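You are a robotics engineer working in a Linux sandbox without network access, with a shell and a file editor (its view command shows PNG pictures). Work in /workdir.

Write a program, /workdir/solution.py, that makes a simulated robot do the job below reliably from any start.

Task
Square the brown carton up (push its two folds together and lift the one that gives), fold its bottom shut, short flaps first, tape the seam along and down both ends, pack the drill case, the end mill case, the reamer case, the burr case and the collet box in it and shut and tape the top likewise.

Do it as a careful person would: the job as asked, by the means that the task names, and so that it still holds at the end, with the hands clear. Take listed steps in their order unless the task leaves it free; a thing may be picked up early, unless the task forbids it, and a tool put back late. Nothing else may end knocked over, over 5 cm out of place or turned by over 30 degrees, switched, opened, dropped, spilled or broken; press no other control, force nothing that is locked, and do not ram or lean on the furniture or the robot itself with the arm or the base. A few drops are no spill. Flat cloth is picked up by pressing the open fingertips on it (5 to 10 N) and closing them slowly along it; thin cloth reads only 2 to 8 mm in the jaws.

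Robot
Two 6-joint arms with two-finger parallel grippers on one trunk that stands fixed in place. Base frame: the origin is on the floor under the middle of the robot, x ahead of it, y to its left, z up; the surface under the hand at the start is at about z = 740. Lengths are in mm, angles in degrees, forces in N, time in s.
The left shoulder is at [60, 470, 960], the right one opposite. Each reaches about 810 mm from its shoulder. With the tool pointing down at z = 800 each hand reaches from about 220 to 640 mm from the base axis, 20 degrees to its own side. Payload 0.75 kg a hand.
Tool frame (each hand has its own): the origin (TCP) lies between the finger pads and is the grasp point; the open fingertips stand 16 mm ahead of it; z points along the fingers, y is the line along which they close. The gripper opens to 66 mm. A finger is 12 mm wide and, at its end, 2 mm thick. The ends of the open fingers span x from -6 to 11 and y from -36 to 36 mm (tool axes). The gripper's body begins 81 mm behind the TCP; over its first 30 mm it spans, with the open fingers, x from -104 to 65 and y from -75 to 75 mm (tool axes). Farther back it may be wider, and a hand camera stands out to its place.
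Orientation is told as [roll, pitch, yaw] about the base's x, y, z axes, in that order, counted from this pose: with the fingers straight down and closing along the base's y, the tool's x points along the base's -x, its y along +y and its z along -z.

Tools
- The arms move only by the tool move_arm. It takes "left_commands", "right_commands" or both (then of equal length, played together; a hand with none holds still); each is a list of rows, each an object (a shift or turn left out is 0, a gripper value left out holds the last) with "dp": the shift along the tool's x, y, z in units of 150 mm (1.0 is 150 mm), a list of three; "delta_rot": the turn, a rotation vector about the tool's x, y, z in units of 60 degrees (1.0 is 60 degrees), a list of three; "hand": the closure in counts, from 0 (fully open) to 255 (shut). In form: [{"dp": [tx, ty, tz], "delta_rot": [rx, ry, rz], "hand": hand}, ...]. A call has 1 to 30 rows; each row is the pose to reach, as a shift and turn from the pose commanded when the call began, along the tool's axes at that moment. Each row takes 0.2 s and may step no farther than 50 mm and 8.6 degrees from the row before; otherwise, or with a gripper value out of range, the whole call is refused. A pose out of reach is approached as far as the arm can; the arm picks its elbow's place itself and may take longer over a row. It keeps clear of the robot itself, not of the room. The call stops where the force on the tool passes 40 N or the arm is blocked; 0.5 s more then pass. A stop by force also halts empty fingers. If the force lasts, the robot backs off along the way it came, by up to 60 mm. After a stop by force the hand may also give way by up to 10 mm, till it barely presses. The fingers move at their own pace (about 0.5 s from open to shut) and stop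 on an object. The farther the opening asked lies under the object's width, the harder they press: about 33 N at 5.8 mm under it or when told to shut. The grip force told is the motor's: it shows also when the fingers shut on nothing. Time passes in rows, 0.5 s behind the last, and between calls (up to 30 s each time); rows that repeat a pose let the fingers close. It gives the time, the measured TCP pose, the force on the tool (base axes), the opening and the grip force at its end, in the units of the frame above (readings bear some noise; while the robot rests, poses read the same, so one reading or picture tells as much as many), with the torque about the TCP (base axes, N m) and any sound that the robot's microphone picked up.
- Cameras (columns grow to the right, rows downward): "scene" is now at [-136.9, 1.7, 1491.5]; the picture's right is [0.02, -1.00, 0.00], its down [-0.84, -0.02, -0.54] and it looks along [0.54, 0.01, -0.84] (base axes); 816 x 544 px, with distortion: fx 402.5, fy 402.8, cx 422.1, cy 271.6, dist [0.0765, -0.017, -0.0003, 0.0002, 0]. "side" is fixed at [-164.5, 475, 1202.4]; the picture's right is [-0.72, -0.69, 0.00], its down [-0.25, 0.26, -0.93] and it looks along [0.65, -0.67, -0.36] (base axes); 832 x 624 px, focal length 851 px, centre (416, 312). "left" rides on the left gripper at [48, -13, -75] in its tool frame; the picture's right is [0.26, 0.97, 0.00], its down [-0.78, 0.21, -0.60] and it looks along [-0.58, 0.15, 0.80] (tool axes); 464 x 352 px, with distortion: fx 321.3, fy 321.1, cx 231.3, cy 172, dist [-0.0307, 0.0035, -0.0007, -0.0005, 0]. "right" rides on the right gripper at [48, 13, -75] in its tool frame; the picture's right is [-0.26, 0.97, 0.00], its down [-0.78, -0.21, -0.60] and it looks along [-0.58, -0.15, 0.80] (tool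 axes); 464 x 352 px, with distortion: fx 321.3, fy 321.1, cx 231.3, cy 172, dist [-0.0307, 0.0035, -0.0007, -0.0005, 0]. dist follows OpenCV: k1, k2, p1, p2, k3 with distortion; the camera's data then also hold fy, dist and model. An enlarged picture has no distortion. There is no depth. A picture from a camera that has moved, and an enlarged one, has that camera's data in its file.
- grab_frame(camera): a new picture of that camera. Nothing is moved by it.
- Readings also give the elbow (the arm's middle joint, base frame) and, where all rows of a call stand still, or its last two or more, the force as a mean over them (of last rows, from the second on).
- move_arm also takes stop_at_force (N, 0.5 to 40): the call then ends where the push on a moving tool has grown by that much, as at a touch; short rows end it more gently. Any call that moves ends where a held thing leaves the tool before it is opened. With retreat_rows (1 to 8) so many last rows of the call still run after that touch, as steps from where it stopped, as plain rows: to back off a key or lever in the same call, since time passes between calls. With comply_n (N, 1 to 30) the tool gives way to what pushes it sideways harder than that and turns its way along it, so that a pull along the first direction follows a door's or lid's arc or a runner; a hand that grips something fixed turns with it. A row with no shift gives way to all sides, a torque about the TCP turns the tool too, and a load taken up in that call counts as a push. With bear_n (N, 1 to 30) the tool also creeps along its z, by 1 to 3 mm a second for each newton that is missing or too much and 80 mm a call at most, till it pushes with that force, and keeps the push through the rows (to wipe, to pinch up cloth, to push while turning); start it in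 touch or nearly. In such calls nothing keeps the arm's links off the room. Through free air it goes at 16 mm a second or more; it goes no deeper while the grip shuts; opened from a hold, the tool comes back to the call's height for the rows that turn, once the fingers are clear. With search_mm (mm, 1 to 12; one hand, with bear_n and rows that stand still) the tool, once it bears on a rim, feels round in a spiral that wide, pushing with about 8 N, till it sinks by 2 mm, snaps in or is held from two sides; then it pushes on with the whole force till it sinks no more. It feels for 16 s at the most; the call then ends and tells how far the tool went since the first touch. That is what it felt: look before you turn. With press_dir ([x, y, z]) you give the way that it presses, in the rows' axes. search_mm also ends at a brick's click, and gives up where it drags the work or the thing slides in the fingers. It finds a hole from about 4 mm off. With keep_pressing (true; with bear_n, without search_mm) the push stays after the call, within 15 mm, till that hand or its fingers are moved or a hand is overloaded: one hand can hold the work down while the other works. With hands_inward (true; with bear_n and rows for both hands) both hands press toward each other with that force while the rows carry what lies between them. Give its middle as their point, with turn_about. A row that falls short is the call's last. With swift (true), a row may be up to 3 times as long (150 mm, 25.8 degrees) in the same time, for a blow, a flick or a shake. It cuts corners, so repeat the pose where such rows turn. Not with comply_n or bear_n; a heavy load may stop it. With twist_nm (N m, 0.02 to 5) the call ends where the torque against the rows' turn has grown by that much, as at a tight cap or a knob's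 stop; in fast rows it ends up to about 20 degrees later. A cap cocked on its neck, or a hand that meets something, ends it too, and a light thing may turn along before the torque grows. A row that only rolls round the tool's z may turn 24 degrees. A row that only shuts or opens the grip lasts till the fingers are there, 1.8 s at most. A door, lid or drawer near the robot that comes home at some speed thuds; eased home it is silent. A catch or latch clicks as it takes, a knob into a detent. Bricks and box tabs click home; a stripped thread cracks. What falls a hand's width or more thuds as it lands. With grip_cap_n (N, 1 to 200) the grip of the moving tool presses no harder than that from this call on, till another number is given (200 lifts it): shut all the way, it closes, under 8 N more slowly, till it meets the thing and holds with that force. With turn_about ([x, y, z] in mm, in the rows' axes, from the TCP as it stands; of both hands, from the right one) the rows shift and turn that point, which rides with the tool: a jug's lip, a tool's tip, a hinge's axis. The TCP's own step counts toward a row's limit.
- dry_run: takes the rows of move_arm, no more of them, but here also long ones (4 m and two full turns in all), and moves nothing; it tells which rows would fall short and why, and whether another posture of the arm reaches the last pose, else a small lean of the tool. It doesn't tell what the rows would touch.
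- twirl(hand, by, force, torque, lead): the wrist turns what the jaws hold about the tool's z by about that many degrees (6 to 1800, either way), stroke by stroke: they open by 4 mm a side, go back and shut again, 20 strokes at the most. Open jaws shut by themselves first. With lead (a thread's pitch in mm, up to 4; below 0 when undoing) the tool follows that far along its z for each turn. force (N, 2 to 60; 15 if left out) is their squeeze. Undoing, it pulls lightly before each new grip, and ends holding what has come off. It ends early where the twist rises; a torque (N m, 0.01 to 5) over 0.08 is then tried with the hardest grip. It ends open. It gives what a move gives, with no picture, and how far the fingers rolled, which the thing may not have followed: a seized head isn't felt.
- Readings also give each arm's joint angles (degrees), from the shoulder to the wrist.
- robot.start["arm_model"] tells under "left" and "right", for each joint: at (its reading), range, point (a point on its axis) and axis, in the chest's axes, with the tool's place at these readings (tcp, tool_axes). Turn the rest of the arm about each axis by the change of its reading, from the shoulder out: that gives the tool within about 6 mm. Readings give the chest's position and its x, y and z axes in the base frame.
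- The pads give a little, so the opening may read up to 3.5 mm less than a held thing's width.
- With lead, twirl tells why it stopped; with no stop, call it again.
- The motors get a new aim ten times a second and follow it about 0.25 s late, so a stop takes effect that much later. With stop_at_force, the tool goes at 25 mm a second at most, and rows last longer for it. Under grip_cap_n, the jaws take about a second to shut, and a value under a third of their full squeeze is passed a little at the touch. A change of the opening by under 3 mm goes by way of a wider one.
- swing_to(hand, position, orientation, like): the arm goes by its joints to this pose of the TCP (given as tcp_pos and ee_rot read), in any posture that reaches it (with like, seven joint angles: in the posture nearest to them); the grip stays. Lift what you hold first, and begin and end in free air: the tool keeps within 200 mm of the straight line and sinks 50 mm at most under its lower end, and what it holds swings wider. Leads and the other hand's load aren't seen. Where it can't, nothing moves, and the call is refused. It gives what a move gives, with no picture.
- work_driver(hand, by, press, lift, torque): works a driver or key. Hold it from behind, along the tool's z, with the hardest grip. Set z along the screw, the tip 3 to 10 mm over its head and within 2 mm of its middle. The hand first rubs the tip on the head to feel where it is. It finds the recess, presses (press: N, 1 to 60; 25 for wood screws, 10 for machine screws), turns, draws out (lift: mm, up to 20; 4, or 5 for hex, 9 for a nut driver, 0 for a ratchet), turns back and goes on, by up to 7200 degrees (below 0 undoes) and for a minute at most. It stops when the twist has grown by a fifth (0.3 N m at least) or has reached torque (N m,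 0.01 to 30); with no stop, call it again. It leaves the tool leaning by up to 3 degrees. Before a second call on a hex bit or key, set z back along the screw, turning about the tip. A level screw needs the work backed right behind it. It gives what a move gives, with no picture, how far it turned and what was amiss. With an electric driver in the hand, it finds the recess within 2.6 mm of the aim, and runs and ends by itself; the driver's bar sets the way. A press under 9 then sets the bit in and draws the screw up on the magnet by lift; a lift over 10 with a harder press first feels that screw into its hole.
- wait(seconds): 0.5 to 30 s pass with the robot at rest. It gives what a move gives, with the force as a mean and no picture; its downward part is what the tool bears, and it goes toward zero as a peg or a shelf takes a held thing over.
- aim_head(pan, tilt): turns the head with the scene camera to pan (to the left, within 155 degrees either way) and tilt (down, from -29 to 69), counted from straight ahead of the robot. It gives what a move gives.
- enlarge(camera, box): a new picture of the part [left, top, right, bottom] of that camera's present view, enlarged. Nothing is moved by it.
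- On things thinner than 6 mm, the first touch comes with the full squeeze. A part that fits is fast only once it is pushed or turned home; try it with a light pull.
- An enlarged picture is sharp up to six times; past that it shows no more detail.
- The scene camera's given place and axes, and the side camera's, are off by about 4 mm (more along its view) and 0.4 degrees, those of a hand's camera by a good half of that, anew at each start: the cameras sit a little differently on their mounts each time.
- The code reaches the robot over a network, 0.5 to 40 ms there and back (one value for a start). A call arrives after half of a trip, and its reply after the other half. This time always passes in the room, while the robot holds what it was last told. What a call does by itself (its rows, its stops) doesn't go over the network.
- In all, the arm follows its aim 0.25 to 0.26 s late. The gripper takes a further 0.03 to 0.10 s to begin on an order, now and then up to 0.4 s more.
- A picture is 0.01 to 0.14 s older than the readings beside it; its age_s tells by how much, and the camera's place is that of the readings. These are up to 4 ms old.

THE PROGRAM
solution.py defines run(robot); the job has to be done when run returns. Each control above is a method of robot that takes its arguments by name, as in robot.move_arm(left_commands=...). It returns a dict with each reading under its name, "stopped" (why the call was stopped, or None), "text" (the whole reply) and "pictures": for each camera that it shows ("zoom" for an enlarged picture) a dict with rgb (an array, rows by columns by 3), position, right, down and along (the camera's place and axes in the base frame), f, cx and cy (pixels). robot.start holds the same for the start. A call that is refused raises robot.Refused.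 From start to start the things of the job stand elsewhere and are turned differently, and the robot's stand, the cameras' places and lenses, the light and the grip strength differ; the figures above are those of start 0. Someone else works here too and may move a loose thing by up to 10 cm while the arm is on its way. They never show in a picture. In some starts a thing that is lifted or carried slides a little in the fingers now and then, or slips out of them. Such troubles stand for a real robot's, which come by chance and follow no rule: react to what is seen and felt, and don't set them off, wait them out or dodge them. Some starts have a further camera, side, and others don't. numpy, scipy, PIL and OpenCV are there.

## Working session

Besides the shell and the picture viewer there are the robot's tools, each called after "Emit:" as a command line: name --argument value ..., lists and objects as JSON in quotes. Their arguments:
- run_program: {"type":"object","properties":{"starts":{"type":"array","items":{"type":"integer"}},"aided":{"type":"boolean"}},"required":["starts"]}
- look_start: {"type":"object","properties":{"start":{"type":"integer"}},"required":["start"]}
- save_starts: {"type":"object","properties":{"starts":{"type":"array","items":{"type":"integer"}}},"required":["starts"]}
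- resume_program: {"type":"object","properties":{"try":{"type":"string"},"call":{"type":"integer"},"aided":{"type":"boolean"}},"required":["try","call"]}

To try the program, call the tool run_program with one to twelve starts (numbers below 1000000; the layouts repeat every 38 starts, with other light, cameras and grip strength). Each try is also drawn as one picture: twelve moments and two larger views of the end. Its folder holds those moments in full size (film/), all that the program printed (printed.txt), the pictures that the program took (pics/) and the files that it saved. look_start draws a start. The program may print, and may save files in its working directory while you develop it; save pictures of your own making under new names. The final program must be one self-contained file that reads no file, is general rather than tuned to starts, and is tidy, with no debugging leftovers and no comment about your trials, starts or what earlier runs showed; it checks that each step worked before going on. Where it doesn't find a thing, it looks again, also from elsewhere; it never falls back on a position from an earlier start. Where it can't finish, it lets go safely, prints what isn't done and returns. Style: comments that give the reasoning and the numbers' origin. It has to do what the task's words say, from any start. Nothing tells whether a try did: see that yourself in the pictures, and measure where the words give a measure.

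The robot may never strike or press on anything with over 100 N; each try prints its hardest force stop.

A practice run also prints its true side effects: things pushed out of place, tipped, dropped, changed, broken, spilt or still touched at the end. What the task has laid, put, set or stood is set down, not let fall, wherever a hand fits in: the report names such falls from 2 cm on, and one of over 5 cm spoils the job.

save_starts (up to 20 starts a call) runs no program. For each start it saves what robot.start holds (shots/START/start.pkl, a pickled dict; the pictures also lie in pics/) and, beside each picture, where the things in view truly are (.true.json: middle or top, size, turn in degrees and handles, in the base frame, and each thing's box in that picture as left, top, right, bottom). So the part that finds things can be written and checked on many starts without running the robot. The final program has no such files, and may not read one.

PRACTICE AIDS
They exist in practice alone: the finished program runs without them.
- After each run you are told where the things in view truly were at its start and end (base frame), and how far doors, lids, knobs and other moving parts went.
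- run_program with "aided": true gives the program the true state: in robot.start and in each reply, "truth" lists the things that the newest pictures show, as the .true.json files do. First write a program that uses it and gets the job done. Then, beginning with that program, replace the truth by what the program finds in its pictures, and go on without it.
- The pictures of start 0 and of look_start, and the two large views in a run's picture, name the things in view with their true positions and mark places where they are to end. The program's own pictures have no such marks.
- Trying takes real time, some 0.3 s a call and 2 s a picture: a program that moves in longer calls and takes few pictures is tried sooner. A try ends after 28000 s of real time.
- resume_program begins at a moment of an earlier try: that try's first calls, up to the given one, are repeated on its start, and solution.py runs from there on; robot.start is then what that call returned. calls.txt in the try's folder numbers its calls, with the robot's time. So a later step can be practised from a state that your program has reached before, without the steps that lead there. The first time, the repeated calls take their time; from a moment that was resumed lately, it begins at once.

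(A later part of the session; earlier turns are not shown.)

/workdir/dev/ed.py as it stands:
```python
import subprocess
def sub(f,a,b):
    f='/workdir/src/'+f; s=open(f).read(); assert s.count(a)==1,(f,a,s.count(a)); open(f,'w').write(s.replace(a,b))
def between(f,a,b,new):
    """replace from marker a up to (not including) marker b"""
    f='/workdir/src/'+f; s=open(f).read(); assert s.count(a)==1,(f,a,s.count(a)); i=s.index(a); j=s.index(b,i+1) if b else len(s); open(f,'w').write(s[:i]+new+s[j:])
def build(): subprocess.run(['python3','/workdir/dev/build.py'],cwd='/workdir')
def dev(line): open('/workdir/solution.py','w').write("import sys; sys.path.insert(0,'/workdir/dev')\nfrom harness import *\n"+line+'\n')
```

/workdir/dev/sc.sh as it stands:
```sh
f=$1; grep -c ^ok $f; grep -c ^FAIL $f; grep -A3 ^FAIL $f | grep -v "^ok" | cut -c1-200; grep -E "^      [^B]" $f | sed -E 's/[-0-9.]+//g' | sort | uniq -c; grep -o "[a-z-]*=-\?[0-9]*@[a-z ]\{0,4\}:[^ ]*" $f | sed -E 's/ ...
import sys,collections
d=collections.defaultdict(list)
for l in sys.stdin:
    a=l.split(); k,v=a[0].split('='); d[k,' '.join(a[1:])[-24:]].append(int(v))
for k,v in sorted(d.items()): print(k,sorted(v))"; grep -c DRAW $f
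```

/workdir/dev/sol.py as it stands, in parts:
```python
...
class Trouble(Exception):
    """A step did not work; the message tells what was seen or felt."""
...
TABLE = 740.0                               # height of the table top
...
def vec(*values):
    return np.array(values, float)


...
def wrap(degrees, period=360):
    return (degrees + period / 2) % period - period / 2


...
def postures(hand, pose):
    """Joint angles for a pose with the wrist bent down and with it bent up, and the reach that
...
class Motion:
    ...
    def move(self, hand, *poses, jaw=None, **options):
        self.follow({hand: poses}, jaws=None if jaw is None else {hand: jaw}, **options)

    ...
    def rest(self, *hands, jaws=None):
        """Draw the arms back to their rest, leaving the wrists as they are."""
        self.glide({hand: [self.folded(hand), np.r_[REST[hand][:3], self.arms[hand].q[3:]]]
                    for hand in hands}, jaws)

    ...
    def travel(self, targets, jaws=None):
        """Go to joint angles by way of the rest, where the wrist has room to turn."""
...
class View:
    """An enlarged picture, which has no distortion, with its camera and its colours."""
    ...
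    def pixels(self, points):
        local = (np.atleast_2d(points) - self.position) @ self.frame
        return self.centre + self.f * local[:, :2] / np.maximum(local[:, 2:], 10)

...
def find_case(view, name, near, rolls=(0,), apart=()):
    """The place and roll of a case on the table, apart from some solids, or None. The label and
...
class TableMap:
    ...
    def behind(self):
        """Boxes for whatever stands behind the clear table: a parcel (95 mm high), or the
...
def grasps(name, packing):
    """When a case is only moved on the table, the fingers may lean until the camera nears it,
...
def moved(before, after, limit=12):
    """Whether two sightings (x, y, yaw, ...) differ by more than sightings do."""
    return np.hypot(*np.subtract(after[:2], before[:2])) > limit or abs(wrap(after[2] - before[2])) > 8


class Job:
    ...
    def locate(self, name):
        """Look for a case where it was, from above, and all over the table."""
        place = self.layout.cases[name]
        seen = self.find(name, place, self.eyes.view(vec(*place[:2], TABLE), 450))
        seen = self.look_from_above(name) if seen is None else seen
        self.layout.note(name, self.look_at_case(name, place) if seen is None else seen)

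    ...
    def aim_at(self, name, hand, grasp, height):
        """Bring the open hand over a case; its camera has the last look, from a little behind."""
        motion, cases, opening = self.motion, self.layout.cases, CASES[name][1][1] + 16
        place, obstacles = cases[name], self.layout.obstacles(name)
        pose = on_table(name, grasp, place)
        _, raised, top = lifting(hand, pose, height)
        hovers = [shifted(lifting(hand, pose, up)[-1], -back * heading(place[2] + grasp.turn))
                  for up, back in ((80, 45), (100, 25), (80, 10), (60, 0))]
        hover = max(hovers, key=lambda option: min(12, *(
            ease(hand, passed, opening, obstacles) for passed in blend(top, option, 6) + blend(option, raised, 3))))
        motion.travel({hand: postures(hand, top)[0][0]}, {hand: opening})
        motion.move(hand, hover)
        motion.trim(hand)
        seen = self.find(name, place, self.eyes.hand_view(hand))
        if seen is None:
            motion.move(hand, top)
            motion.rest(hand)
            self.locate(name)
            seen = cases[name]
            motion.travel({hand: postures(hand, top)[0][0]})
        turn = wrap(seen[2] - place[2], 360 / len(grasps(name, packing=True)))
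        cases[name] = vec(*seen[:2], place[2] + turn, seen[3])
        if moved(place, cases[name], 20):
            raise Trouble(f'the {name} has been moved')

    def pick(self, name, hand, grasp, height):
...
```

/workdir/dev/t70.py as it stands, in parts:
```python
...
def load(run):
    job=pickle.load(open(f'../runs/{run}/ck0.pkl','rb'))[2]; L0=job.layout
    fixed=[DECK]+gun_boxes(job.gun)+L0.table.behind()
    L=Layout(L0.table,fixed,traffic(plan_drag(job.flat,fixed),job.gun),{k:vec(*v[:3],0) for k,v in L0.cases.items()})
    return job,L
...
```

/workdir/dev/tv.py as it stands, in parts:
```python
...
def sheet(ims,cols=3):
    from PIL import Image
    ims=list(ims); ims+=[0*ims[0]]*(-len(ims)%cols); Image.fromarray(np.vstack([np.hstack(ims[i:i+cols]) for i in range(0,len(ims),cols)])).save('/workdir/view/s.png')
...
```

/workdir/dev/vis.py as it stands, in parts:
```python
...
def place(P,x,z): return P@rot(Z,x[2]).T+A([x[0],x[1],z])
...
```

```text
truly, at the start (base frame, mm): brown carton middle [370.0, -142.0, 742.0], turned -47.0 degrees; drill case middle [401.0, 183.0, 751.0], turned 29.0 degrees; brown carton inside top [339.0, -171.0, 818.0], turned -47.0 degrees; end mill case middle [579.0, 344.0, 752.0], turned 102.0 degrees; reamer case middle [350.0, 76.0, 753.0], turned -175.0 degrees; burr case middle [559.0, 101.0, 750.0], turned -12.0 degrees; collet box middle [603.0, 227.0, 764.0], turned 106.0 degrees; brown carton left wall middle [353.0, -124.0, 748.0], turned to 2.0 degrees (shut 90.0, open 0.0); brown carton left top flap middle [414.0, -68.0, 748.0], turned to 0.0 degrees (shut 90.0, open 0.0); brown carton left bottom flap middle [293.0, -180.0, 748.0], turned to 0.0 degrees (shut 90.0, open 0.0); brown carton front top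 flap middle [434.0, -84.0, 742.0], turned to 0.0 degrees (shut 90.0, open 0.0); brown carton front bottom flap middle [307.0, -201.0, 742.0], turned to 0.0 degrees (shut 90.0, open 0.0); brown carton back wall middle [472.0, -252.0, 751.0], turned to 178.0 degrees (shut 90.0, open 0.0); brown carton back top flap middle [536.0, -194.0, 751.0], turned to 0.0 degrees (shut 90.0, open 0.0); brown carton back bottom flap middle [409.0, -311.0, 751.0], turned to 0.0 degrees (shut 90.0, open 0.0); brown carton right wall middle [490.0, -271.0, 744.0], turned to 2.0 degrees (shut 90.0, open 0.0)
truly, at the end (base frame, mm): brown carton middle [447.0, -43.0, 790.0], turned -39.0 degrees; drill case middle [445.0, -134.0, 758.0], turned -129.0 degrees; brown carton inside top [399.0, -103.0, 748.0], turned -39.0 degrees; end mill case middle [359.0, -66.0, 759.0], turned -127.0 degrees; reamer case middle [397.0, -101.0, 756.0], turned 51.0 degrees; burr case middle [387.0, -123.0, 779.0], turned 54.0 degrees; collet box middle [428.0, -66.0, 793.0], turned 142.0 degrees; blue tape gun middle [508.0, -517.0, 769.0], turned -1.0 degrees; brown carton back top flap middle [378.0, -136.0, 838.0], turned to 90.1 degrees (shut 90.0, open 0.0); brown carton right top flap middle [450.0, -145.0, 834.0], turned to 90.1 degrees (shut 90.0, open 0.0); brown carton back wall middle [354.0, -166.0, 790.0], turned to 91.7 degrees (shut 90.0, open 0.0); brown carton right wall middle [480.0, -168.0, 790.0], turned to 88.3 degrees (shut 90.0, open 0.0)
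truly, parts that move: brown carton left wall turns from 90 (shut) to 0 (open) degrees: 2 at the start, 2 to 99.4 on the way, 88.3 at the end; brown carton left top flap turns from 90 (shut) to 0 (open) degrees: 0 at the start, 0 to 145.2 on the way, 90 at the end; brown carton left bottom flap turns from 90 (shut) to 0 (open) degrees: 0 at the start, 0 to 160.7 on the way, 89.7 at the end; brown carton front top flap turns from 90 (shut) to 0 (open) degrees: 0 at the start, -120.4 to 90.3 on the way, 90.3 at the end; brown carton front bottom flap turns from 90 (shut) to 0 (open) degrees: 0 at the start, -0.3 to 90.6 on the way, 90 at the end; brown carton back wall turns from 90 (shut) to 0 (open) degrees: 178 at the start, 80.6 to 178 on the way, 91.7 at the end; brown carton back top flap turns from 90 (shut) to 0 (open) degrees: 0 at the start, -122.9 to 90.3 on the way, 90.1 at the end; brown carton back bottom flap turns from 90 (shut) to 0 (open) degrees: 0 at the start, 0 to 90.6 on the way, 90 at the end
Trying to fold and tape its bottom: the carton has slid out of the gun's reach.
The carton is packed and sealed.

start 212: the program ran to its end; ended at 1227 s after 589 calls; force stops 0; side effects: none; picture: runs/128_start212/film.png
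truly, at the start (base frame, mm): drill case middle [364.0, 111.0, 751.0], turned -78.0 degrees; brown carton inside top [331.0, -113.0, 818.0], turned -61.0 degrees; end mill case middle [534.0, 304.0, 752.0], turned -76.0 degrees; reamer case middle [525.0, 158.0, 753.0], turned -3.0 degrees; burr case middle [369.0, 302.0, 750.0], turned 11.0 degrees; collet box middle [563.0, -25.0, 764.0], turned 38.0 degrees; brown carton left bottom flap middle [283.0, -111.0, 748.0], turned to 0.0 degrees (shut 90.0, open 0.0); brown carton front bottom flap middle [292.0, -135.0, 742.0], turned to 0.0 degrees (shut 90.0, open 0.0); brown carton left wall middle [356.0, -71.0, 748.0], turned to 2.0 degrees (shut 90.0, open 0.0); brown carton back bottom flap middle [365.0, -266.0, 751.0], turned to 0.0 degrees (shut 90.0, open 0.0); brown carton back wall middle [440.0, -224.0, 751.0], turned to 178.0 degrees (shut 90.0, open 0.0); brown carton right bottom flap middle [380.0, -286.0, 744.0], turned to -0.0 degrees (shut 90.0, open 0.0); brown carton left top flap middle [428.0, -31.0, 748.0], turned to 0.0 degrees (shut 90.0, open 0.0); brown carton right wall middle [452.0, -246.0, 744.0], turned to 2.0 degrees (shut 90.0, open 0.0); brown carton front top flap middle [443.0, -51.0, 742.0], turned to 0.0 degrees (shut 90.0, open 0.0); brown carton back top flap middle [516.0, -182.0, 751.0], turned to 0.0 degrees (shut 90.0, open 0.0)
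truly, at the end (base frame, mm): brown carton middle [452.0, -35.0, 790.0], turned -39.0 degrees; drill case middle [454.0, -119.0, 758.0], turned 50.0 degrees; brown carton inside top [404.0, -95.0, 748.0], turned -39.0 degrees; end mill case middle [367.0, -53.0, 759.0], turned 52.0 degrees; reamer case middle [409.0, -88.0, 756.0], turned 50.0 degrees; burr case middle [393.0, -109.0, 779.0], turned 52.0 degrees; collet box middle [434.0, -58.0, 793.0], turned 52.0 degrees; blue tape gun middle [448.0, -479.0, 769.0], turned -17.0 degrees; brown carton back top flap middle [381.0, -126.0, 838.0], turned to 90.0 degrees (shut 90.0, open 0.0); brown carton right top flap middle [454.0, -135.0, 834.0], turned to 90.1 degrees (shut 90.0, open 0.0); brown carton back wall middle [357.0, -156.0, 790.0], turned to 90.7 degrees (shut 90.0, open 0.0); brown carton right wall middle [484.0, -159.0, 790.0], turned to 89.3 degrees (shut 90.0, open 0.0)
truly, parts that move: brown carton left bottom flap turns from 90 (shut) to 0 (open) degrees: 0 at the start, 0 to 160.9 on the way, 89.7 at the end; brown carton front bottom flap turns from 90 (shut) to 0 (open) degrees: 0 at the start, 0 to 90.5 on the way, 90 at the end; brown carton left wall turns from 90 (shut) to 0 (open) degrees: 2 at the start, 2 to 96.7 on the way, 89.3 at the end; brown carton back bottom flap turns from 90 (shut) to 0 (open) degrees: 0 at the start, 0 to 90.6 on the way, 90 at the end; brown carton back wall turns from 90 (shut) to 0 (open) degrees: 178 at the start, 83.3 to 178 on the way, 90.7 at the end; brown carton right bottom flap turns from 90 (shut) to 0 (open) degrees: -0 at the start, -0 to 162.4 on the way, 89.7 at the end; brown carton left top flap turns from 90 (shut) to 0 (open) degrees: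 0 at the start, 0 to 145.2 on the way, 90 at the end; brown carton right wall turns from 90 (shut) to 0 (open) degrees: 2 at the start, 2 to 96.7 on the way, 89.3 at the end
The carton is packed and sealed.

start 213: the program ran to its end; ended at 1306 s after 620 calls; force stops 0; side effects: none; picture: runs/128_start213/film.png
truly, at the start (base frame, mm): brown carton middle [482.0, -287.0, 742.0], turned -72.0 degrees; drill case middle [466.0, 29.0, 751.0], turned 31.0 degrees; brown carton inside top [442.0, -300.0, 818.0], turned -72.0 degrees; end mill case middle [332.0, 48.0, 752.0], turned -160.0 degrees; reamer case middle [633.0, -132.0, 753.0], turned -72.0 degrees; burr case middle [388.0, 155.0, 750.0], turned 149.0 degrees; collet box middle [432.0, -60.0, 764.0], turned -11.0 degrees; brown carton back bottom flap middle [446.0, -456.0, 751.0], turned to 0.0 degrees (shut 90.0, open 0.0); brown carton front bottom flap middle [400.0, -314.0, 742.0], turned to 0.0 degrees (shut 90.0, open 0.0); brown carton left bottom flap middle [396.0, -289.0, 748.0], turned to 0.0 degrees (shut 90.0, open 0.0); brown carton right bottom flap middle [457.0, -479.0, 744.0], turned to -0.0 degrees (shut 90.0, open 0.0); brown carton back wall middle [528.0, -430.0, 751.0], turned to 178.0 degrees (shut 90.0, open 0.0); brown carton left wall middle [475.0, -263.0, 748.0], turned to 2.0 degrees (shut 90.0, open 0.0); brown carton right wall middle [536.0, -454.0, 744.0], turned to 2.0 degrees (shut 90.0, open 0.0); brown carton back top flap middle [610.0, -404.0, 751.0], turned to 0.0 degrees (shut 90.0, open 0.0); brown carton left top flap middle [553.0, -238.0, 748.0], turned to 0.0 degrees (shut 90.0, open 0.0)
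truly, at the end (base frame, mm): brown carton middle [455.0, -38.0, 790.0], turned -40.0 degrees; drill case middle [457.0, -131.0, 758.0], turned -128.0 degrees; brown carton inside top [406.0, -97.0, 748.0], turned -40.0 degrees; end mill case middle [369.0, -62.0, 759.0], turned 54.0 degrees; reamer case middle [414.0, -99.0, 756.0], turned 52.0 degrees; burr case middle [391.0, -116.0, 779.0], turned 48.0 degrees; collet box middle [436.0, -62.0, 793.0], turned -128.0 degrees; brown carton back top flap middle [385.0, -130.0, 838.0], turned to 90.0 degrees (shut 90.0, open 0.0); brown carton right top flap middle [456.0, -141.0, 834.0], turned to 90.0 degrees (shut 90.0, open 0.0); brown carton back wall middle [360.0, -159.0, 790.0], turned to 92.0 degrees (shut 90.0, open 0.0); brown carton right wall middle [486.0, -164.0, 790.0], turned to 88.0 degrees (shut 90.0, open 0.0); blue tape gun middle [530.0, -654.0, 769.0], turned -7.0 degrees
truly, parts that move: brown carton back bottom flap turns from 90 (shut) to 0 (open) degrees: 0 at the start, 0 to 90.5 on the way, 90 at the end; brown carton front bottom flap turns from 90 (shut) to 0 (open) degrees: 0 at the start, -0.6 to 90.5 on the way, 90 at the end; brown carton left bottom flap turns from 90 (shut) to 0 (open) degrees: 0 at the start, 0 to 160 on the way, 89.7 at the end; brown carton right bottom flap turns from 90 (shut) to 0 (open) degrees: -0 at the start, -0 to 163.3 on the way, 89.7 at the end; brown carton back wall turns from 90 (shut) to 0 (open) degrees: 178 at the start, 81 to 178 on the way, 92 at the end; brown carton left wall turns from 90 (shut) to 0 (open) degrees: 2 at the start, 2 to 99 on the way, 88 at the end; brown carton right wall turns from 90 (shut) to 0 (open) degrees: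 2 at the start, 2 to 99 on the way, 88 at the end; brown carton back top flap turns from 90 (shut) to 0 (open) degrees: 0 at the start, -128.8 to 90.3 on the way, 90 at the end
The carton is packed and sealed.

start 214: the program ran to its end; ended at 1198 s after 583 calls; force stops 0; side effects: none; picture: runs/128_start214/film.png
truly, at the start (base frame, mm): brown carton middle [379.0, -126.0, 742.0], turned -75.0 degrees; drill case middle [471.0, 43.0, 751.0], turned 5.0 degrees; brown carton inside top [338.0, -137.0, 818.0], turned -75.0 degrees; end mill case middle [327.0, 98.0, 752.0], turned 176.0 degrees; reamer case middle [579.0, 182.0, 753.0], turned -52.0 degrees; burr case middle [572.0, 24.0, 750.0], turned -93.0 degrees; collet box middle [444.0, 195.0, 764.0], turned 63.0 degrees; brown carton back wall middle [418.0, -270.0, 751.0], turned to 178.0 degrees (shut 90.0, open 0.0); brown carton back bottom flap middle [335.0, -293.0, 751.0], turned to 0.0 degrees (shut 90.0, open 0.0); brown carton front bottom flap middle [296.0, -148.0, 742.0], turned to 0.0 degrees (shut 90.0, open 0.0); brown carton left bottom flap middle [293.0, -123.0, 748.0], turned to 0.0 degrees (shut 90.0, open 0.0); brown carton left wall middle [372.0, -101.0, 748.0], turned to 2.0 degrees (shut 90.0, open 0.0); brown carton right bottom flap middle [346.0, -316.0, 744.0], turned to -0.0 degrees (shut 90.0, open 0.0); brown carton right wall middle [425.0, -295.0, 744.0], turned to 2.0 degrees (shut 90.0, open 0.0); brown carton back top flap middle [502.0, -247.0, 751.0], turned to 0.0 degrees (shut 90.0, open 0.0); brown carton front top flap middle [462.0, -103.0, 742.0], turned to 0.0 degrees (shut 90.0, open 0.0)
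truly, at the end (base frame, mm): brown carton middle [447.0, -50.0, 790.0], turned -37.0 degrees; drill case middle [444.0, -134.0, 758.0], turned -125.0 degrees; brown carton inside top [400.0, -111.0, 748.0], turned -37.0 degrees; end mill case middle [356.0, -66.0, 759.0], turned 54.0 degrees; reamer case middle [402.0, -100.0, 756.0], turned 53.0 degrees; burr case middle [382.0, -126.0, 779.0], turned -123.0 degrees; collet box middle [427.0, -72.0, 793.0], turned 54.0 degrees; blue tape gun middle [514.0, -497.0, 769.0], turned 8.0 degrees; brown carton back top flap middle [372.0, -138.0, 838.0], turned to 90.1 degrees (shut 90.0, open 0.0); brown carton right top flap middle [450.0, -147.0, 834.0], turned to 90.3 degrees (shut 90.0, open 0.0); brown carton back wall middle [349.0, -168.0, 790.0], turned to 87.8 degrees (shut 90.0, open 0.0); brown carton right wall middle [479.0, -171.0, 790.0], turned to 92.2 degrees (shut 90.0, open 0.0); brown carton front top flap middle [424.0, -80.0, 838.0], turned to 90.3 degrees (shut 90.0, open 0.0)
truly, parts that move: brown carton back wall turns from 90 (shut) to 0 (open) degrees: 178 at the start, 81.3 to 178 on the way, 87.8 at the end; brown carton back bottom flap turns from 90 (shut) to 0 (open) degrees: 0 at the start, 0 to 90.5 on the way, 90 at the end; brown carton front bottom flap turns from 90 (shut) to 0 (open) degrees: 0 at the start, -0.2 to 90.5 on the way, 90 at the end; brown carton left bottom flap turns from 90 (shut) to 0 (open) degrees: 0 at the start, 0 to 162.2 on the way, 89.7 at the end; brown carton left wall turns from 90 (shut) to 0 (open) degrees: 2 at the start, 2 to 98.7 on the way, 92.2 at the end; brown carton right bottom flap turns from 90 (shut) to 0 (open) degrees: -0 at the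 start, -0 to 165.3 on the way, 89.7 at the end; brown carton right wall turns from 90 (shut) to 0 (open) degrees: 2 at the start, 2 to 98.7 on the way, 92.2 at the end; brown carton back top flap turns from 90 (shut) to 0 (open) degrees: 0 at the start, -120.5 to 90.4 on the way, 90.1 at the end
The carton is packed and sealed.

start 215: the program ran to its end; ended at 1259 s after 593 calls; force stops 0; side effects: none; picture: runs/128_start215/film.png
truly, at the start (base frame, mm): brown carton middle [410.0, -272.0, 742.0], turned -63.0 degrees; drill case middle [365.0, -93.0, 751.0], turned 2.0 degrees; brown carton inside top [373.0, -291.0, 818.0], turned -63.0 degrees; end mill case middle [362.0, 71.0, 752.0], turned 120.0 degrees; reamer case middle [638.0, -217.0, 753.0], turned 80.0 degrees; burr case middle [477.0, -64.0, 750.0], turned -117.0 degrees; collet box middle [502.0, 147.0, 764.0], turned 133.0 degrees; brown carton back bottom flap middle [401.0, -444.0, 751.0], turned to 0.0 degrees (shut 90.0, open 0.0); brown carton front bottom flap middle [333.0, -310.0, 742.0], turned to 0.0 degrees (shut 90.0, open 0.0); brown carton left bottom flap middle [325.0, -286.0, 748.0], turned to 0.0 degrees (shut 90.0, open 0.0); brown carton right bottom flap middle [415.0, -465.0, 744.0], turned to -0.0 degrees (shut 90.0, open 0.0); brown carton back wall middle [478.0, -406.0, 751.0], turned to 178.0 degrees (shut 90.0, open 0.0); brown carton left wall middle [399.0, -249.0, 748.0], turned to 2.0 degrees (shut 90.0, open 0.0); brown carton right wall middle [489.0, -428.0, 744.0], turned to 2.0 degrees (shut 90.0, open 0.0); brown carton back top flap middle [555.0, -367.0, 751.0], turned to 0.0 degrees (shut 90.0, open 0.0); brown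 carton left top flap middle [473.0, -212.0, 748.0], turned to 0.0 degrees (shut 90.0, open 0.0)
truly, at the end (base frame, mm): brown carton middle [450.0, -38.0, 790.0], turned -39.0 degrees; drill case middle [453.0, -124.0, 758.0], turned -127.0 degrees; brown carton inside top [401.0, -97.0, 748.0], turned -39.0 degrees; end mill case middle [363.0, -51.0, 759.0], turned -127.0 degrees; reamer case middle [405.0, -99.0, 756.0], turned -127.0 degrees; burr case middle [392.0, -120.0, 779.0], turned 52.0 degrees; collet box middle [430.0, -65.0, 793.0], turned -37.0 degrees; brown carton back top flap middle [379.0, -129.0, 838.0], turned to 89.9 degrees (shut 90.0, open 0.0); brown carton right top flap middle [451.0, -139.0, 834.0], turned to 90.0 degrees (shut 90.0, open 0.0); brown carton back wall middle [354.0, -158.0, 790.0], turned to 91.2 degrees (shut 90.0, open 0.0); brown carton right wall middle [481.0, -163.0, 790.0], turned to 88.8 degrees (shut 90.0, open 0.0)
truly, parts that move: brown carton back bottom flap turns from 90 (shut) to 0 (open) degrees: 0 at the start, -1.5 to 90.5 on the way, 90 at the end; brown carton front bottom flap turns from 90 (shut) to 0 (open) degrees: 0 at the start, -0.3 to 90.5 on the way, 90 at the end; brown carton left bottom flap turns from 90 (shut) to 0 (open) degrees: 0 at the start, 0 to 160 on the way, 89.7 at the end; brown carton right bottom flap turns from 90 (shut) to 0 (open) degrees: -0 at the start, -0 to 161.8 on the way, 89.7 at the end; brown carton back wall turns from 90 (shut) to 0 (open) degrees: 178 at the start, 81.7 to 178 on the way, 91.2 at the end; brown carton left wall turns from 90 (shut) to 0 (open) degrees: 2 at the start, 2 to 98.3 on the way, 88.8 at the end; brown carton right wall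 turns from 90 (shut) to 0 (open) degrees: 2 at the start, 2 to 98.3 on the way, 88.8 at the end; brown carton back top flap turns from 90 (shut) to 0 (open) degrees: 0 at the start, -121.6 to 90.3 on the way, 89.9 at the end
The carton is packed and sealed.

start 216: the program ran to its end; ended at 806 s after 397 calls; force stops 0; side effects: none; picture: runs/128_start216/film.png
truly, at the start (base frame, mm): brown carton middle [468.0, -145.0, 742.0], turned -90.0 degrees; drill case middle [639.0, 294.0, 751.0], turned -131.0 degrees; brown carton inside top [426.0, -145.0, 818.0], turned -90.0 degrees; end mill case middle [322.0, 185.0, 752.0], turned 55.0 degrees; reamer case middle [502.0, 188.0, 753.0], turned 175.0 degrees; burr case middle [587.0, 70.0, 750.0], turned 131.0 degrees; collet box middle [451.0, 97.0, 764.0], turned -91.0 degrees; brown carton left bottom flap middle [386.0, -120.0, 748.0], turned to 0.0 degrees (shut 90.0, open 0.0); brown carton front bottom flap middle [382.0, -145.0, 742.0], turned to 0.0 degrees (shut 90.0, open 0.0); brown carton back bottom flap middle [381.0, -295.0, 751.0], turned to 0.0 degrees (shut 90.0, open 0.0); brown carton left wall middle [468.0, -120.0, 748.0], turned to 2.0 degrees (shut 90.0, open 0.0); brown carton right bottom flap middle [384.0, -320.0, 744.0], turned to -0.0 degrees (shut 90.0, open 0.0); brown carton back wall middle [467.0, -295.0, 751.0], turned to 178.0 degrees (shut 90.0, open 0.0); brown carton left top flap middle [550.0, -121.0, 748.0], turned to 0.0 degrees (shut 90.0, open 0.0); brown carton right wall middle [467.0, -320.0, 744.0], turned to 2.0 degrees (shut 90.0, open 0.0); brown carton front top flap middle [554.0, -146.0, 742.0], turned to 0.0 degrees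 (shut 90.0, open 0.0)
truly, at the end (base frame, mm): brown carton middle [431.0, -5.0, 790.0], turned -90.0 degrees; drill case middle [592.0, 305.0, 751.0], turned 90.0 degrees; brown carton inside top [354.0, -5.0, 748.0], turned -90.0 degrees; end mill case middle [322.0, 185.0, 752.0], turned 55.0 degrees; reamer case middle [502.0, 188.0, 753.0], turned 175.0 degrees; burr case middle [442.0, 291.0, 750.0], turned -91.0 degrees; collet box middle [513.0, 337.0, 764.0], turned 90.0 degrees; blue tape gun middle [438.0, -538.0, 769.0], turned 14.0 degrees; brown carton left top flap middle [354.0, 95.0, 872.0], turned to 0.0 degrees (shut 90.0, open 0.0)
truly, parts that move: brown carton left bottom flap turns from 90 (shut) to 0 (open) degrees: 0 at the start, 0 to 161.1 on the way, 91.2 at the end; brown carton front bottom flap turns from 90 (shut) to 0 (open) degrees: 0 at the start, -0.2 to 90.5 on the way, 90.2 at the end; brown carton back bottom flap turns from 90 (shut) to 0 (open) degrees: 0 at the start, 0 to 90.5 on the way, 90.2 at the end; brown carton left wall turns from 90 (shut) to 0 (open) degrees: 2 at the start, 2 to 101 on the way, 88.2 at the end; brown carton right bottom flap turns from 90 (shut) to 0 (open) degrees: -0 at the start, -0 to 164.4 on the way, 91.1 at the end; brown carton back wall turns from 90 (shut) to 0 (open) degrees: 178 at the start, 79 to 178 on the way, 91.8 at the end; brown carton left top flap turns from 90 (shut) to 0 (open) degrees: 0 at the start, 0 to 0 on the way, 0 at the end; brown carton right wall turns from 90 (shut) to 0 (open) degrees: 2 at the start, 2 to 101 on the way, 88.2 at the end
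Trying to make room: the fingers came down on something, not beside the drill case.
Trying to pack the drill case: the drill case has been moved.
Trying to pack the drill case: the drill case has been moved.
Trying to pack the drill case: the drill case has been moved.
Trying to pack the drill case: the drill case has been moved.
Trying to pack the drill case: the drill case has been moved.
Trying to pack the drill case: the drill case has been moved.
Not done: pack the drill case; pack the end mill case; pack the reamer case; pack the burr case; pack the collet box; fold and tape its top.
```

```bash
cd /workdir/dev; bash sc.sh simc5.txt; cat hv.py; ls ../runs/128_start216/pics | tail -14; tail -14 ../runs/128_start216/calls.txt; sed -n 140,215p ../src/c_vision.py; cat tv.py | head -40
```

```text
38
0
('case-carton', '018>improve1978>pick1907') [-2, -2]
('case-carton', 'pack2028>lower1927') [0]
('hand-carton', '001>improve1978>pick1898') [-1]
('hand-carton', '018>improve1978>pick1898') [-2, -2]
('hand-carton', '018>improve1978>pick1903') [-2, -1]
('hand-case', '001>improve1978>pick1898') [-2]
('hand-case', '018>improve1978>pick1898') [-1]
('hand-case', 'pack2023>pick1898') [-2]
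('hand-fixed', '001>improve1978>pick1898') [-5, 0]
('hand-fixed', '018>improve1978>pick1907') [-2]
1
"""hv.py RUN...: the tape checks' pictures"""
from tv import *
ims=[]
for d in sorted(sum((glob.glob(f'/workdir/runs/{a}*') for a in sys.argv[1:]),[])):
    from PIL import Image
    F=sorted(glob.glob(d+'/pics/*_zoom.json'),key=lambda f:int(f.split('/')[-1].split('_')[0])); J=[json.load(open(f)) for f in F]
    pos=[np.array(j['position']) for j in J]
    idx=[i for i,p in enumerate(pos) if p[0]>300 and p[2]<1150 and -400<p[1]<-150 and abs(np.array(J[i]['along'])@heading(138)-.0)>0 and np.array(J[i]['along'])@heading(130)>.4]
    idx=[i for i in idx if np.linalg.norm(pos[i][:2]-vec(520,-240))<90][-2:]
    for i in idx:
        for k in (i-1,i):
            im=np.array(Image.open(F[k][:-4]+'png').convert('RGB')); im=cv2.resize(im,(360,260),interpolation=cv2.INTER_AREA); cv2.putText(im,d.split('start')[-1]+':'+F[k].split('/')[-1][:4],(4,18),0,.6,(255,0,255),2); ims.append(im)
sheet(ims,4)
429_zoom.json
429_zoom.png
430_zoom.json
430_zoom.png
433_zoom.json
433_zoom.png
437_zoom.json
437_zoom.png
438_zoom.json
438_zoom.png
439_zoom.json
439_zoom.png
442_zoom.json
442_zoom.png
384 785.9 s move_arm
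385 785.9 s enlarge
386 787.8 s move_arm
387 790.2 s move_arm
388 792.5 s move_arm
389 792.6 s enlarge
390 793.9 s enlarge
391 794.0 s enlarge
392 798.2 s move_arm
393 799.6 s move_arm
394 799.6 s enlarge
395 801.6 s move_arm
396 804.0 s move_arm
397 806.3 s move_arm
CASES = {'drill case': ('blue', vec(110, 45, 22)), 'end mill case': ('orange', vec(105, 40, 24)),
         'reamer case': ('green', vec(120, 26, 26)), 'burr case': ('red', vec(85, 36, 20)),
         'collet box': ('yellow', vec(45, 45, 48))}


def case_solids(name, roll):
    """A case that lies rolled about its length by 0, 90 or 180 degrees: its body, a little more
    than that, its upper face and its label."""
    size, turn = CASES[name][1], rot(X, roll)
    extent = np.abs(turn @ size)
    middle = extent * Z / 2
    return (block(middle, extent), block(middle, extent + 12), block(2 * middle, extent * (1, 1, 0)),
            middle + block(size * Z / 2, size * (0.8, 0.75, 0)) @ turn.T)


def find_case(view, name, near, rolls=(0,), apart=()):
    """The place and roll of a case on the table, apart from some solids, or None. The label and
    its rim tell it from the drawings on the leaflet, which have the same colours."""
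    colour, size = CASES[name]
    evidence, hidden = view.evidence(colour), view.dark() > 0.5
    evidence[(view.outline(*apart) > 0) & (evidence > 0)] = 0
    tinted = (view.strength > 0.15) & (np.abs(wrap(view.hue - COLOURS[colour][0])) < 30)
    solids = {roll: case_solids(name, roll) for roll in rolls}

    def label_shows(place, roll):
        return rot(Z, place[2]) @ rot(X, roll) @ Z @ (view.position - vec(*place[:2], TABLE)) > 50

    def score(place, roll):
        body, _, _, label = (placed(solid, place) for solid in solids[roll])
        return view.total(evidence, body)[0] - 1.5 * label_shows(place, roll) * view.total(evidence, label)[0]

    def quality(place, roll):
        body, halo, top, label = (view.outline(placed(solid, place)) > 0 for solid in solids[roll])
        if top.sum() < 0.4 * np.ptp(solids[roll][2], axis=0)[:2].prod() * view.scale(vec(*place[:2], TABLE)) ** 2:
            return -1
        label &= label_shows(place, roll)
        rim = (body if roll else top) & ~label & ~hidden
        return min(np.sum(tinted[rim] if roll == 0 else evidence[rim] > 0) / (rim.sum() + 20) - 0.2,
                   1 - np.sum(view.strength[label] > 0.2) / (label.sum() + 20),
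                   np.mean(evidence[halo & ~body] < 0.5) - 0.3)

    def fit(roll):
        def best_turn(middle):
            return max((vec(*middle[:2], yaw) for yaw in range(0, 360 if roll == 90 else 180, 10)), key=rate)

        rate, judge = partial(score, roll=roll), partial(quality, roll=roll)
        return max((maximise(rate, best_turn(maximise(rate, guess, vec(6, 6, 6), 1)), vec(4, 4, 5))
                    for guess in sorted(map(best_turn, middles), key=judge)[-3:]), key=judge), roll

    patches = cv2.morphologyEx(np.uint8(evidence > 0), cv2.MORPH_CLOSE, np.ones((5, 5)))
    middles = view.blobs(patches, TABLE + 0.7 * size[2], 300) + [near]
    found = [option for option in map(fit, rolls) if quality(*option) > 0.4]
    return np.append(*max(found, key=lambda option: score(*option))) if found else None


# The tape gun lies on its side. Its frame has its origin 29 mm over the table, x from the handle
# to the roller and z up. Handle, tape roll and hub, with their colours:
GUN_HEIGHT = TABLE + 29
GUN_PARTS = [(block((-91, -17.5, 0), (122, 20, 34)), ('blue',)),
             (drum((41.5, 7, 0), 55, 50), ('orange', 'blue')),
             (drum((41.5, 7, 25), 37, 1), ('blue',))]
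GUN_PLATE = np.array([(-35, -33, -27), (-35, 23, -27), (64, 24, -27), (140, -46, -27), (134, -55, -27)])


# A gun that has fallen may be rolled about its length. For each roll, the pitch at which it comes
# to rest on its handle's end, and the height of its origin then.
GUN_LIES = {0: (0, 29), 180: (-4, 27), 90: (-7, 46), -90: (-21, 47)}


def gun_frame(place):
    pitch, height = GUN_LIES[place[3]]
    return Pose(vec(*place[:2], TABLE + height), rot(Z, place[2]) @ rot(Y, pitch) @ rot(X, place[3]))


def find_gun(view, rolls=(0,)):
    """The gun's place and roll, or None. The roll may hide much of the handle. Seen from below,
import sys; sys.path.insert(0,'/workdir/dev')
from sol import *
import pickle,glob,json,time
np.set_printoptions(precision=1,suppress=True,linewidth=200)
def things(t): return {x['name']:x for x in (t['things'] if isinstance(t,dict) else t)} if t else {}
def undist(pic):
    K=np.array([[pic['f'],0,pic['cx']],[0,pic.get('fy',pic['f']),pic['cy']],[0,0,1]]); K2=np.array([[pic['f']*2,0,pic['cx']*2-400],[0,pic['f']*2,pic['cy']*2-300],[0,0,1]])
    mx,my=cv2.initUndistortRectifyMap(K,np.array(pic['dist']),None,K2,(900,600),cv2.CV_32FC1)
    o=dict(pic); o['rgb']=cv2.remap(pic['rgb'],mx,my,cv2.INTER_CUBIC); o['f']=K2[0,0]; o['cx']=K2[0,2]; o['cy']=K2[1,2]; return o
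def alltruth(s):
    T={}
    for f in glob.glob(f'/workdir/shots/{s%38}/pics/*.true.json'): T.update(things(json.load(open(f))))
    return T
def flattruth(T):
    if 'brown carton' not in T: return np.full(3,np.nan)
    c=T['brown carton']; return vec(*(vec(*c['centre'])+75*heading(c['yaw']))[:2],c['yaw'])
if __name__=='__main__':
  for s in (5,15,16):
    o=pickle.load(open('runs/044_start%d/survey.pkl'%s,'rb')); T=alltruth(s); [T.update(things(x[2])) for x in o]; w=View(o[2][1]).white
    for tag,pic,_,_ in o[1:4]:
        v=View(pic,w); t0=time.time(); out=[]
        for n in CASES:
            p=find_case(v,n)
            if p is not None: out.append((n[:4],np.r_[p[:2]-T[n]['centre'][:2],wrap(p[2]-T[n]['yaw'],90)]))
        p=find_flat(v); out.append(('flat',None if p is None else p-flattruth(T)))
        p=find_gun(v); g=T.get('blue tape gun'); out.append(('gun',None if p is None or g is None else p-vec(*g['centre'][:2],g['yaw'])))
        print(s,tag,'%.1fs'%(time.time()-t0),' '.join(f'{a}{b}' for a,b in out))
def draw(pic,v,groups,crop=None,size=(540,400)):
    im=pic['rgb'].copy(); k=1
    if crop is not None:
        c=v.pixels(crop[0])[0]; w=crop[1]*v.scale(crop[0]); k=size[0]/w; M=np.float32([[k,0,size[0]/2-k*c[0]],[0,k,size[1]/2-k*c[1]]]); im=cv2.warpAffine(im,M,size,flags=cv2.INTER_CUBIC)
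    else: k=size[0]/im.shape[1]; M=np.float32([[k,0,0],[0,k,0]]); im=cv2.warpAffine(im,M,size,flags=cv2.INTER_AREA)
    for P in groups: cv2.polylines(im,[cv2.convexHull(np.int32((v.pixels(P)@M[:,:2].T+M[:,2])*16))],True,(255,0,255),1,cv2.LINE_AA,4)
    return im
def sheet(ims,cols=3):
    from PIL import Image
    ims=list(ims); ims+=[0*ims[0]]*(-len(ims)%cols); Image.fromarray(np.vstack([np.hstack(ims[i:i+cols]) for i in range(0,len(ims),cols)])).save('/workdir/view/s.png')
def runpics(d):
    from PIL import Image
    d=glob.glob(f'/workdir/runs/{d}')[0]; o=[]
```

```bash
cd /workdir/dev; sed -n 40,50p tv.py; grep -n "def hand_view" -A14 ../src/d_eyes.py; grep -n "def view" -A22 ../src/d_eyes.py; grep -n "class View" -A14 ../src/c_vision.py; python3 - <<'EOF'
from tv import *
from PIL import Image
ims=[]
for k in (430,433,437,438,439,442):
    f=f'../runs/128_start216/pics/{k}_zoom'
    pic=json.load(open(f+'.json')); pic['rgb']=np.array(Image.open(f+'.png').convert('RGB'))
    print(k,{a:b for a,b in pic.items() if a!='rgb'})
    ims.append(cv2.resize(pic['rgb'],(480,360)))
sheet(ims,3)
EOF
```

```text
    d=glob.glob(f'/workdir/runs/{d}')[0]; o=[]
    fs=sorted(glob.glob(d+'/pics/*_zoom.png'),key=lambda f:int(f.split('/')[-1].split('_')[0])); recs=pickle.load(open(d+'/pics.pkl','rb'))
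    for f,(n,pic,*rest) in zip(fs[len(fs)-len(recs):],recs): pic['rgb']=np.array(Image.open(f).convert('RGB')); o.append((n,pic,*rest))
    return o
50:    def hand_view(self, hand):
51-        """A picture from a hand, placed where the hand truly is."""
52-        view = View(self.motion.call('enlarge', camera=hand, box=[0, 0, *self.sizes[hand]])['pictures']['zoom'])
53-        q = self.motion.joints(hand)
54-        true, read = (chain(hand, angles)[0] for angles in (q, q - self.motion.arms[hand].zero))
55-        turn = true.R @ read.R.T
56-        view.position, view.frame = true.p + turn @ (view.position - read.p), turn @ view.frame
57-        return view
58-
59-    def calibrate(self):
60-        """Show the fingers to the head's camera, and find the camera's error and the joints'
61-        zeros that put them where they were seen."""
62-        motion, sightings, empty = self.motion, [], self.view(*WHOLE_TABLE)
63-        for pair in zip(*SHOWINGS.values()):
64-            motion.travel({hand: postures(hand, tip_at(vec(x, y, z), leaning(heading(way), lean, roll)))[0][bent]
38:    def view(self, point, width, head=HEAD[0]):
39-        """A picture from the head of about `width` mm round a point."""
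40-        self.aim(head)
41-        whole = View(self.whole, vec(0, 0, 255))
42-        size = vec(*whole.shape[::-1])
43-        part = size * min(1, width * whole.scale(point) / size[0])
44-        corner = np.clip(whole.pixels(point)[0] - part / 2, 0, size - part)
45-        box = np.int32([*corner, *(corner + part)]).tolist()
46-        view = View(self.motion.call('enlarge', camera='scene', box=box)['pictures']['zoom'], self.white)
47-        self.white = view.white
48-        return view.remounted(self.mounting)
49-
50-    def hand_view(self, hand):
51-        """A picture from a hand, placed where the hand truly is."""
52-        view = View(self.motion.call('enlarge', camera=hand, box=[0, 0, *self.sizes[hand]])['pictures']['zoom'])
53-        q = self.motion.joints(hand)
54-        true, read = (chain(hand, angles)[0] for angles in (q, q - self.motion.arms[hand].zero))
55-        turn = true.R @ read.R.T
56-        view.position, view.frame = true.p + turn @ (view.position - read.p), turn @ view.frame
57-        return view
58-
59-    def calibrate(self):
60-        """Show the fingers to the head's camera, and find the camera's error and the joints'
46:class View:
47-    """An enlarged picture, which has no distortion, with its camera and its colours."""
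48-
49-    def __init__(self, picture, white=None):
50-        self.position = picture['position']
51-        self.frame = np.column_stack([picture[name] for name in ('right', 'down', 'along')])
52-        self.f, self.centre = picture['f'], vec(picture['cx'], picture['cy'])
53-        image = cv2.GaussianBlur(picture['rgb'].astype(np.float32), (0, 0), 0.7) + 4
54-        tint, level = -np.diff(np.log(image), axis=2), image.max(2)
55-        self.white = self.table_colour(tint, level) if white is None else white
56-        tint -= self.white[:2]
57-        self.strength, self.hue = cv2.cartToPolar(tint[..., 0], tint[..., 1], angleInDegrees=True)
58-        self.level = level / np.float32(self.white[2])
59-        self.shape = level.shape
60-
430 {'position': [-130.0, -10.7, 1501.1], 'right': [-0.1375, -0.9905, 0.0], 'down': [-0.7593, 0.1054, -0.6422], 'along': [0.6361, -0.0883, -0.7666], 'f': 1825.8, 'cx': 1543.4, 'cy': 289.5, 'age_s': 0.021}
433 {'position': [583.9, 251.3, 922.7], 'right': [-0.9507, -0.3092, -0.0246], 'down': [-0.2237, 0.6284, 0.745], 'along': [-0.215, 0.7138, -0.6666], 'f': 313.3, 'cx': 230.9, 'cy': 172.7, 'age_s': 0.029}
437 {'position': [-130.0, -10.7, 1501.1], 'right': [-0.1375, -0.9905, 0.0], 'down': [-0.7593, 0.1054, -0.6422], 'along': [0.6361, -0.0883, -0.7666], 'f': 1231.2, 'cx': 517.9, 'cy': 148.0, 'age_s': 0.022}
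438 {'position': [-130.0, -10.7, 1501.1], 'right': [-0.1375, -0.9905, 0.0], 'down': [-0.7593, 0.1054, -0.6422], 'along': [0.6361, -0.0883, -0.7666], 'f': 1663.6, 'cx': 562.8, 'cy': 151.8, 'age_s': 0.029}
439 {'position': [-130.0, -10.7, 1501.1], 'right': [-0.1375, -0.9905, 0.0], 'down': [-0.7593, 0.1054, -0.6422], 'along': [0.6361, -0.0883, -0.7666], 'f': 1827.2, 'cx': 1561.5, 'cy': 289.2, 'age_s': 0.036}
442 {'position': [586.7, 253.5, 921.9], 'right': [-0.954, -0.2987, -0.0254], 'down': [-0.2179, 0.6331, 0.7428], 'along': [-0.2058, 0.7141, -0.669], 'f': 313.3, 'cx': 230.9, 'cy': 172.7, 'age_s': 0.041}
```

View /workdir/view/s.png

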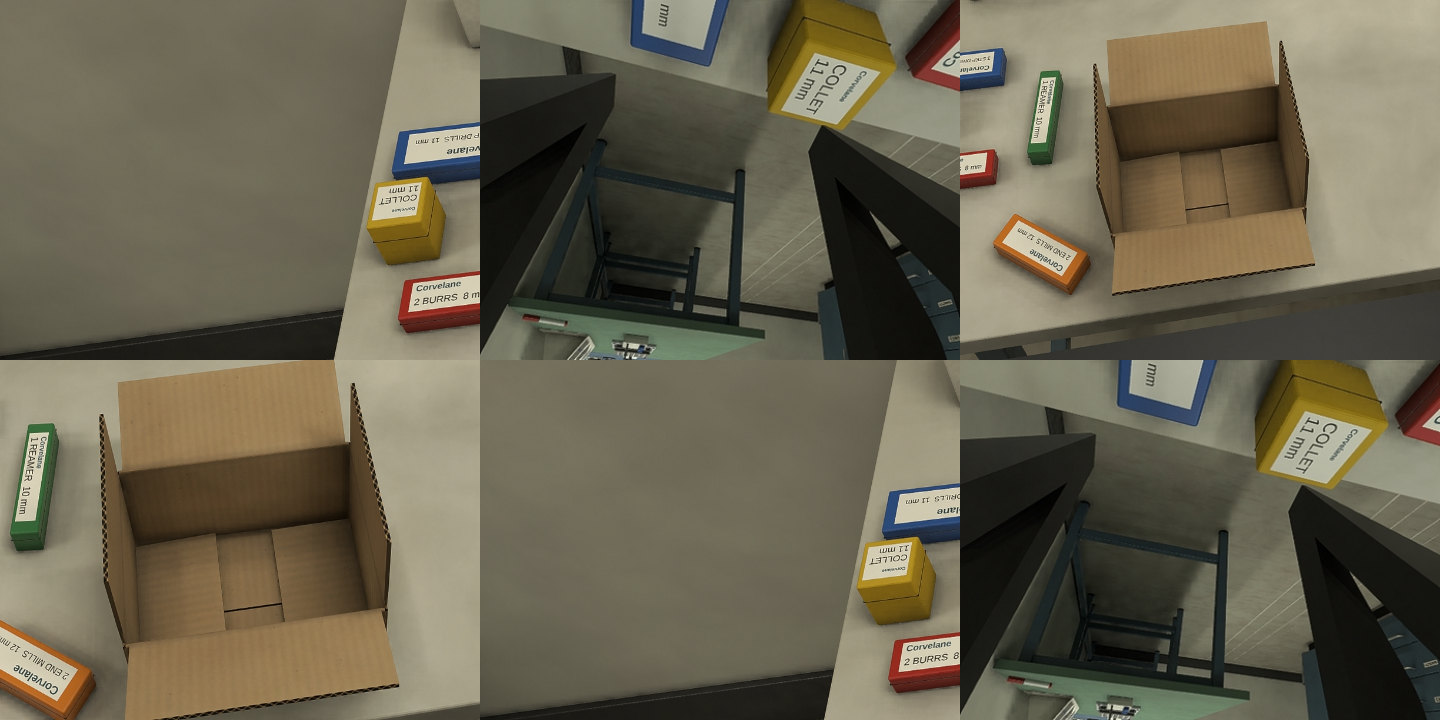

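```bash
cd /workdir/dev; python3 - <<'EOF'
from tv import *
from PIL import Image
for k in (433,442):
    f=f'../runs/128_start216/pics/{k}_zoom'
    pic={a:np.array(b) if isinstance(b,list) else b for a,b in json.load(open(f+'.json')).items()}; pic['rgb']=np.array(Image.open(f+'.png').convert('RGB'))
    v=View(pic)
    for rolls in ((0,),(0,90,180)):
        s=find_case(v,'drill case',vec(592,305,TABLE),rolls); print(k,rolls,s,None if s is None else v.pixels(vec(*s[:2],750)))
EOF
python3 - <<'EOF'
from ed import *
sub('g_job.py','''        """Bring the open hand over a case; its camera has the last look, from a little behind."""
''','''        """Bring the open hand over a case; its camera has the last look, from a little behind. It
        also sees past the table's edge, so if it does not find the case in its place, the head decides."""
        def aligned(seen):
            turn = wrap(seen[2] - place[2], 360 / len(grasps(name, packing=True)))
            return vec(*seen[:2], place[2] + turn, seen[3])

''')
sub('g_job.py','''        if seen is None:
            motion.move(hand, top)
            motion.rest(hand)
            self.locate(name)
            seen = cases[name]
            motion.travel({hand: postures(hand, top)[0][0]})
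        turn = wrap(seen[2] - place[2], 360 / len(grasps(name, packing=True)))
        cases[name] = vec(*seen[:2], place[2] + turn, seen[3])
        if moved(place, cases[name], 20):
            raise Trouble(f'the {name} has been moved')
''','''        if seen is None or moved(place, aligned(seen), 20):
            motion.move(hand, top)
            motion.rest(hand)
            self.locate(name)
            seen = cases[name]
            if moved(place, aligned(seen), 20):
                raise Trouble(f'the {name} has been moved')
            motion.travel({hand: postures(hand, top)[0][0]})
        cases[name] = aligned(seen)
''')
build()
EOF
awk 'length>120' sol.py; (BIAS=25 timeout 70 python3 simc.py 3 114_start162 &  python3 hv.py 128_start203 128_start204 128_start205 128_start209 128_start211; wait)
```

```text
433 (0,) [602.1 501.   91.    0. ] [[133.2 198.9]]
433 (0, 90, 180) [581.1 489.9 322.1  90. ] [[157.7 196.7]]
442 (0,) [676.1 463.5   3.9   0. ] [[ 48.4 154.6]]
442 (0, 90, 180) [585.  491.8 321.4  90. ] [[159.3 198.5]]
FAIL 114_start162 3 62s bL>592,396 bL>612,369 cL>598,316 dL>552,203 eL>459,350 rL>442,243 | dL>box DRAW el eL>361,81 eL>573,220 eL>364,76 eL>555,204 eL>362,77 eL>555,205 eL>363,79 eL>549,206 eL>366,80
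      BAD hand-carton=-2@end :pack2022>improve1982>pick1907 case-case=-9@coll:improve1985>set_down1946>lower1933 case-carton=-2@end :pack2022>improve1982>pick1911
      Trying to end mill case: the end mill case does not show in the carton.
```

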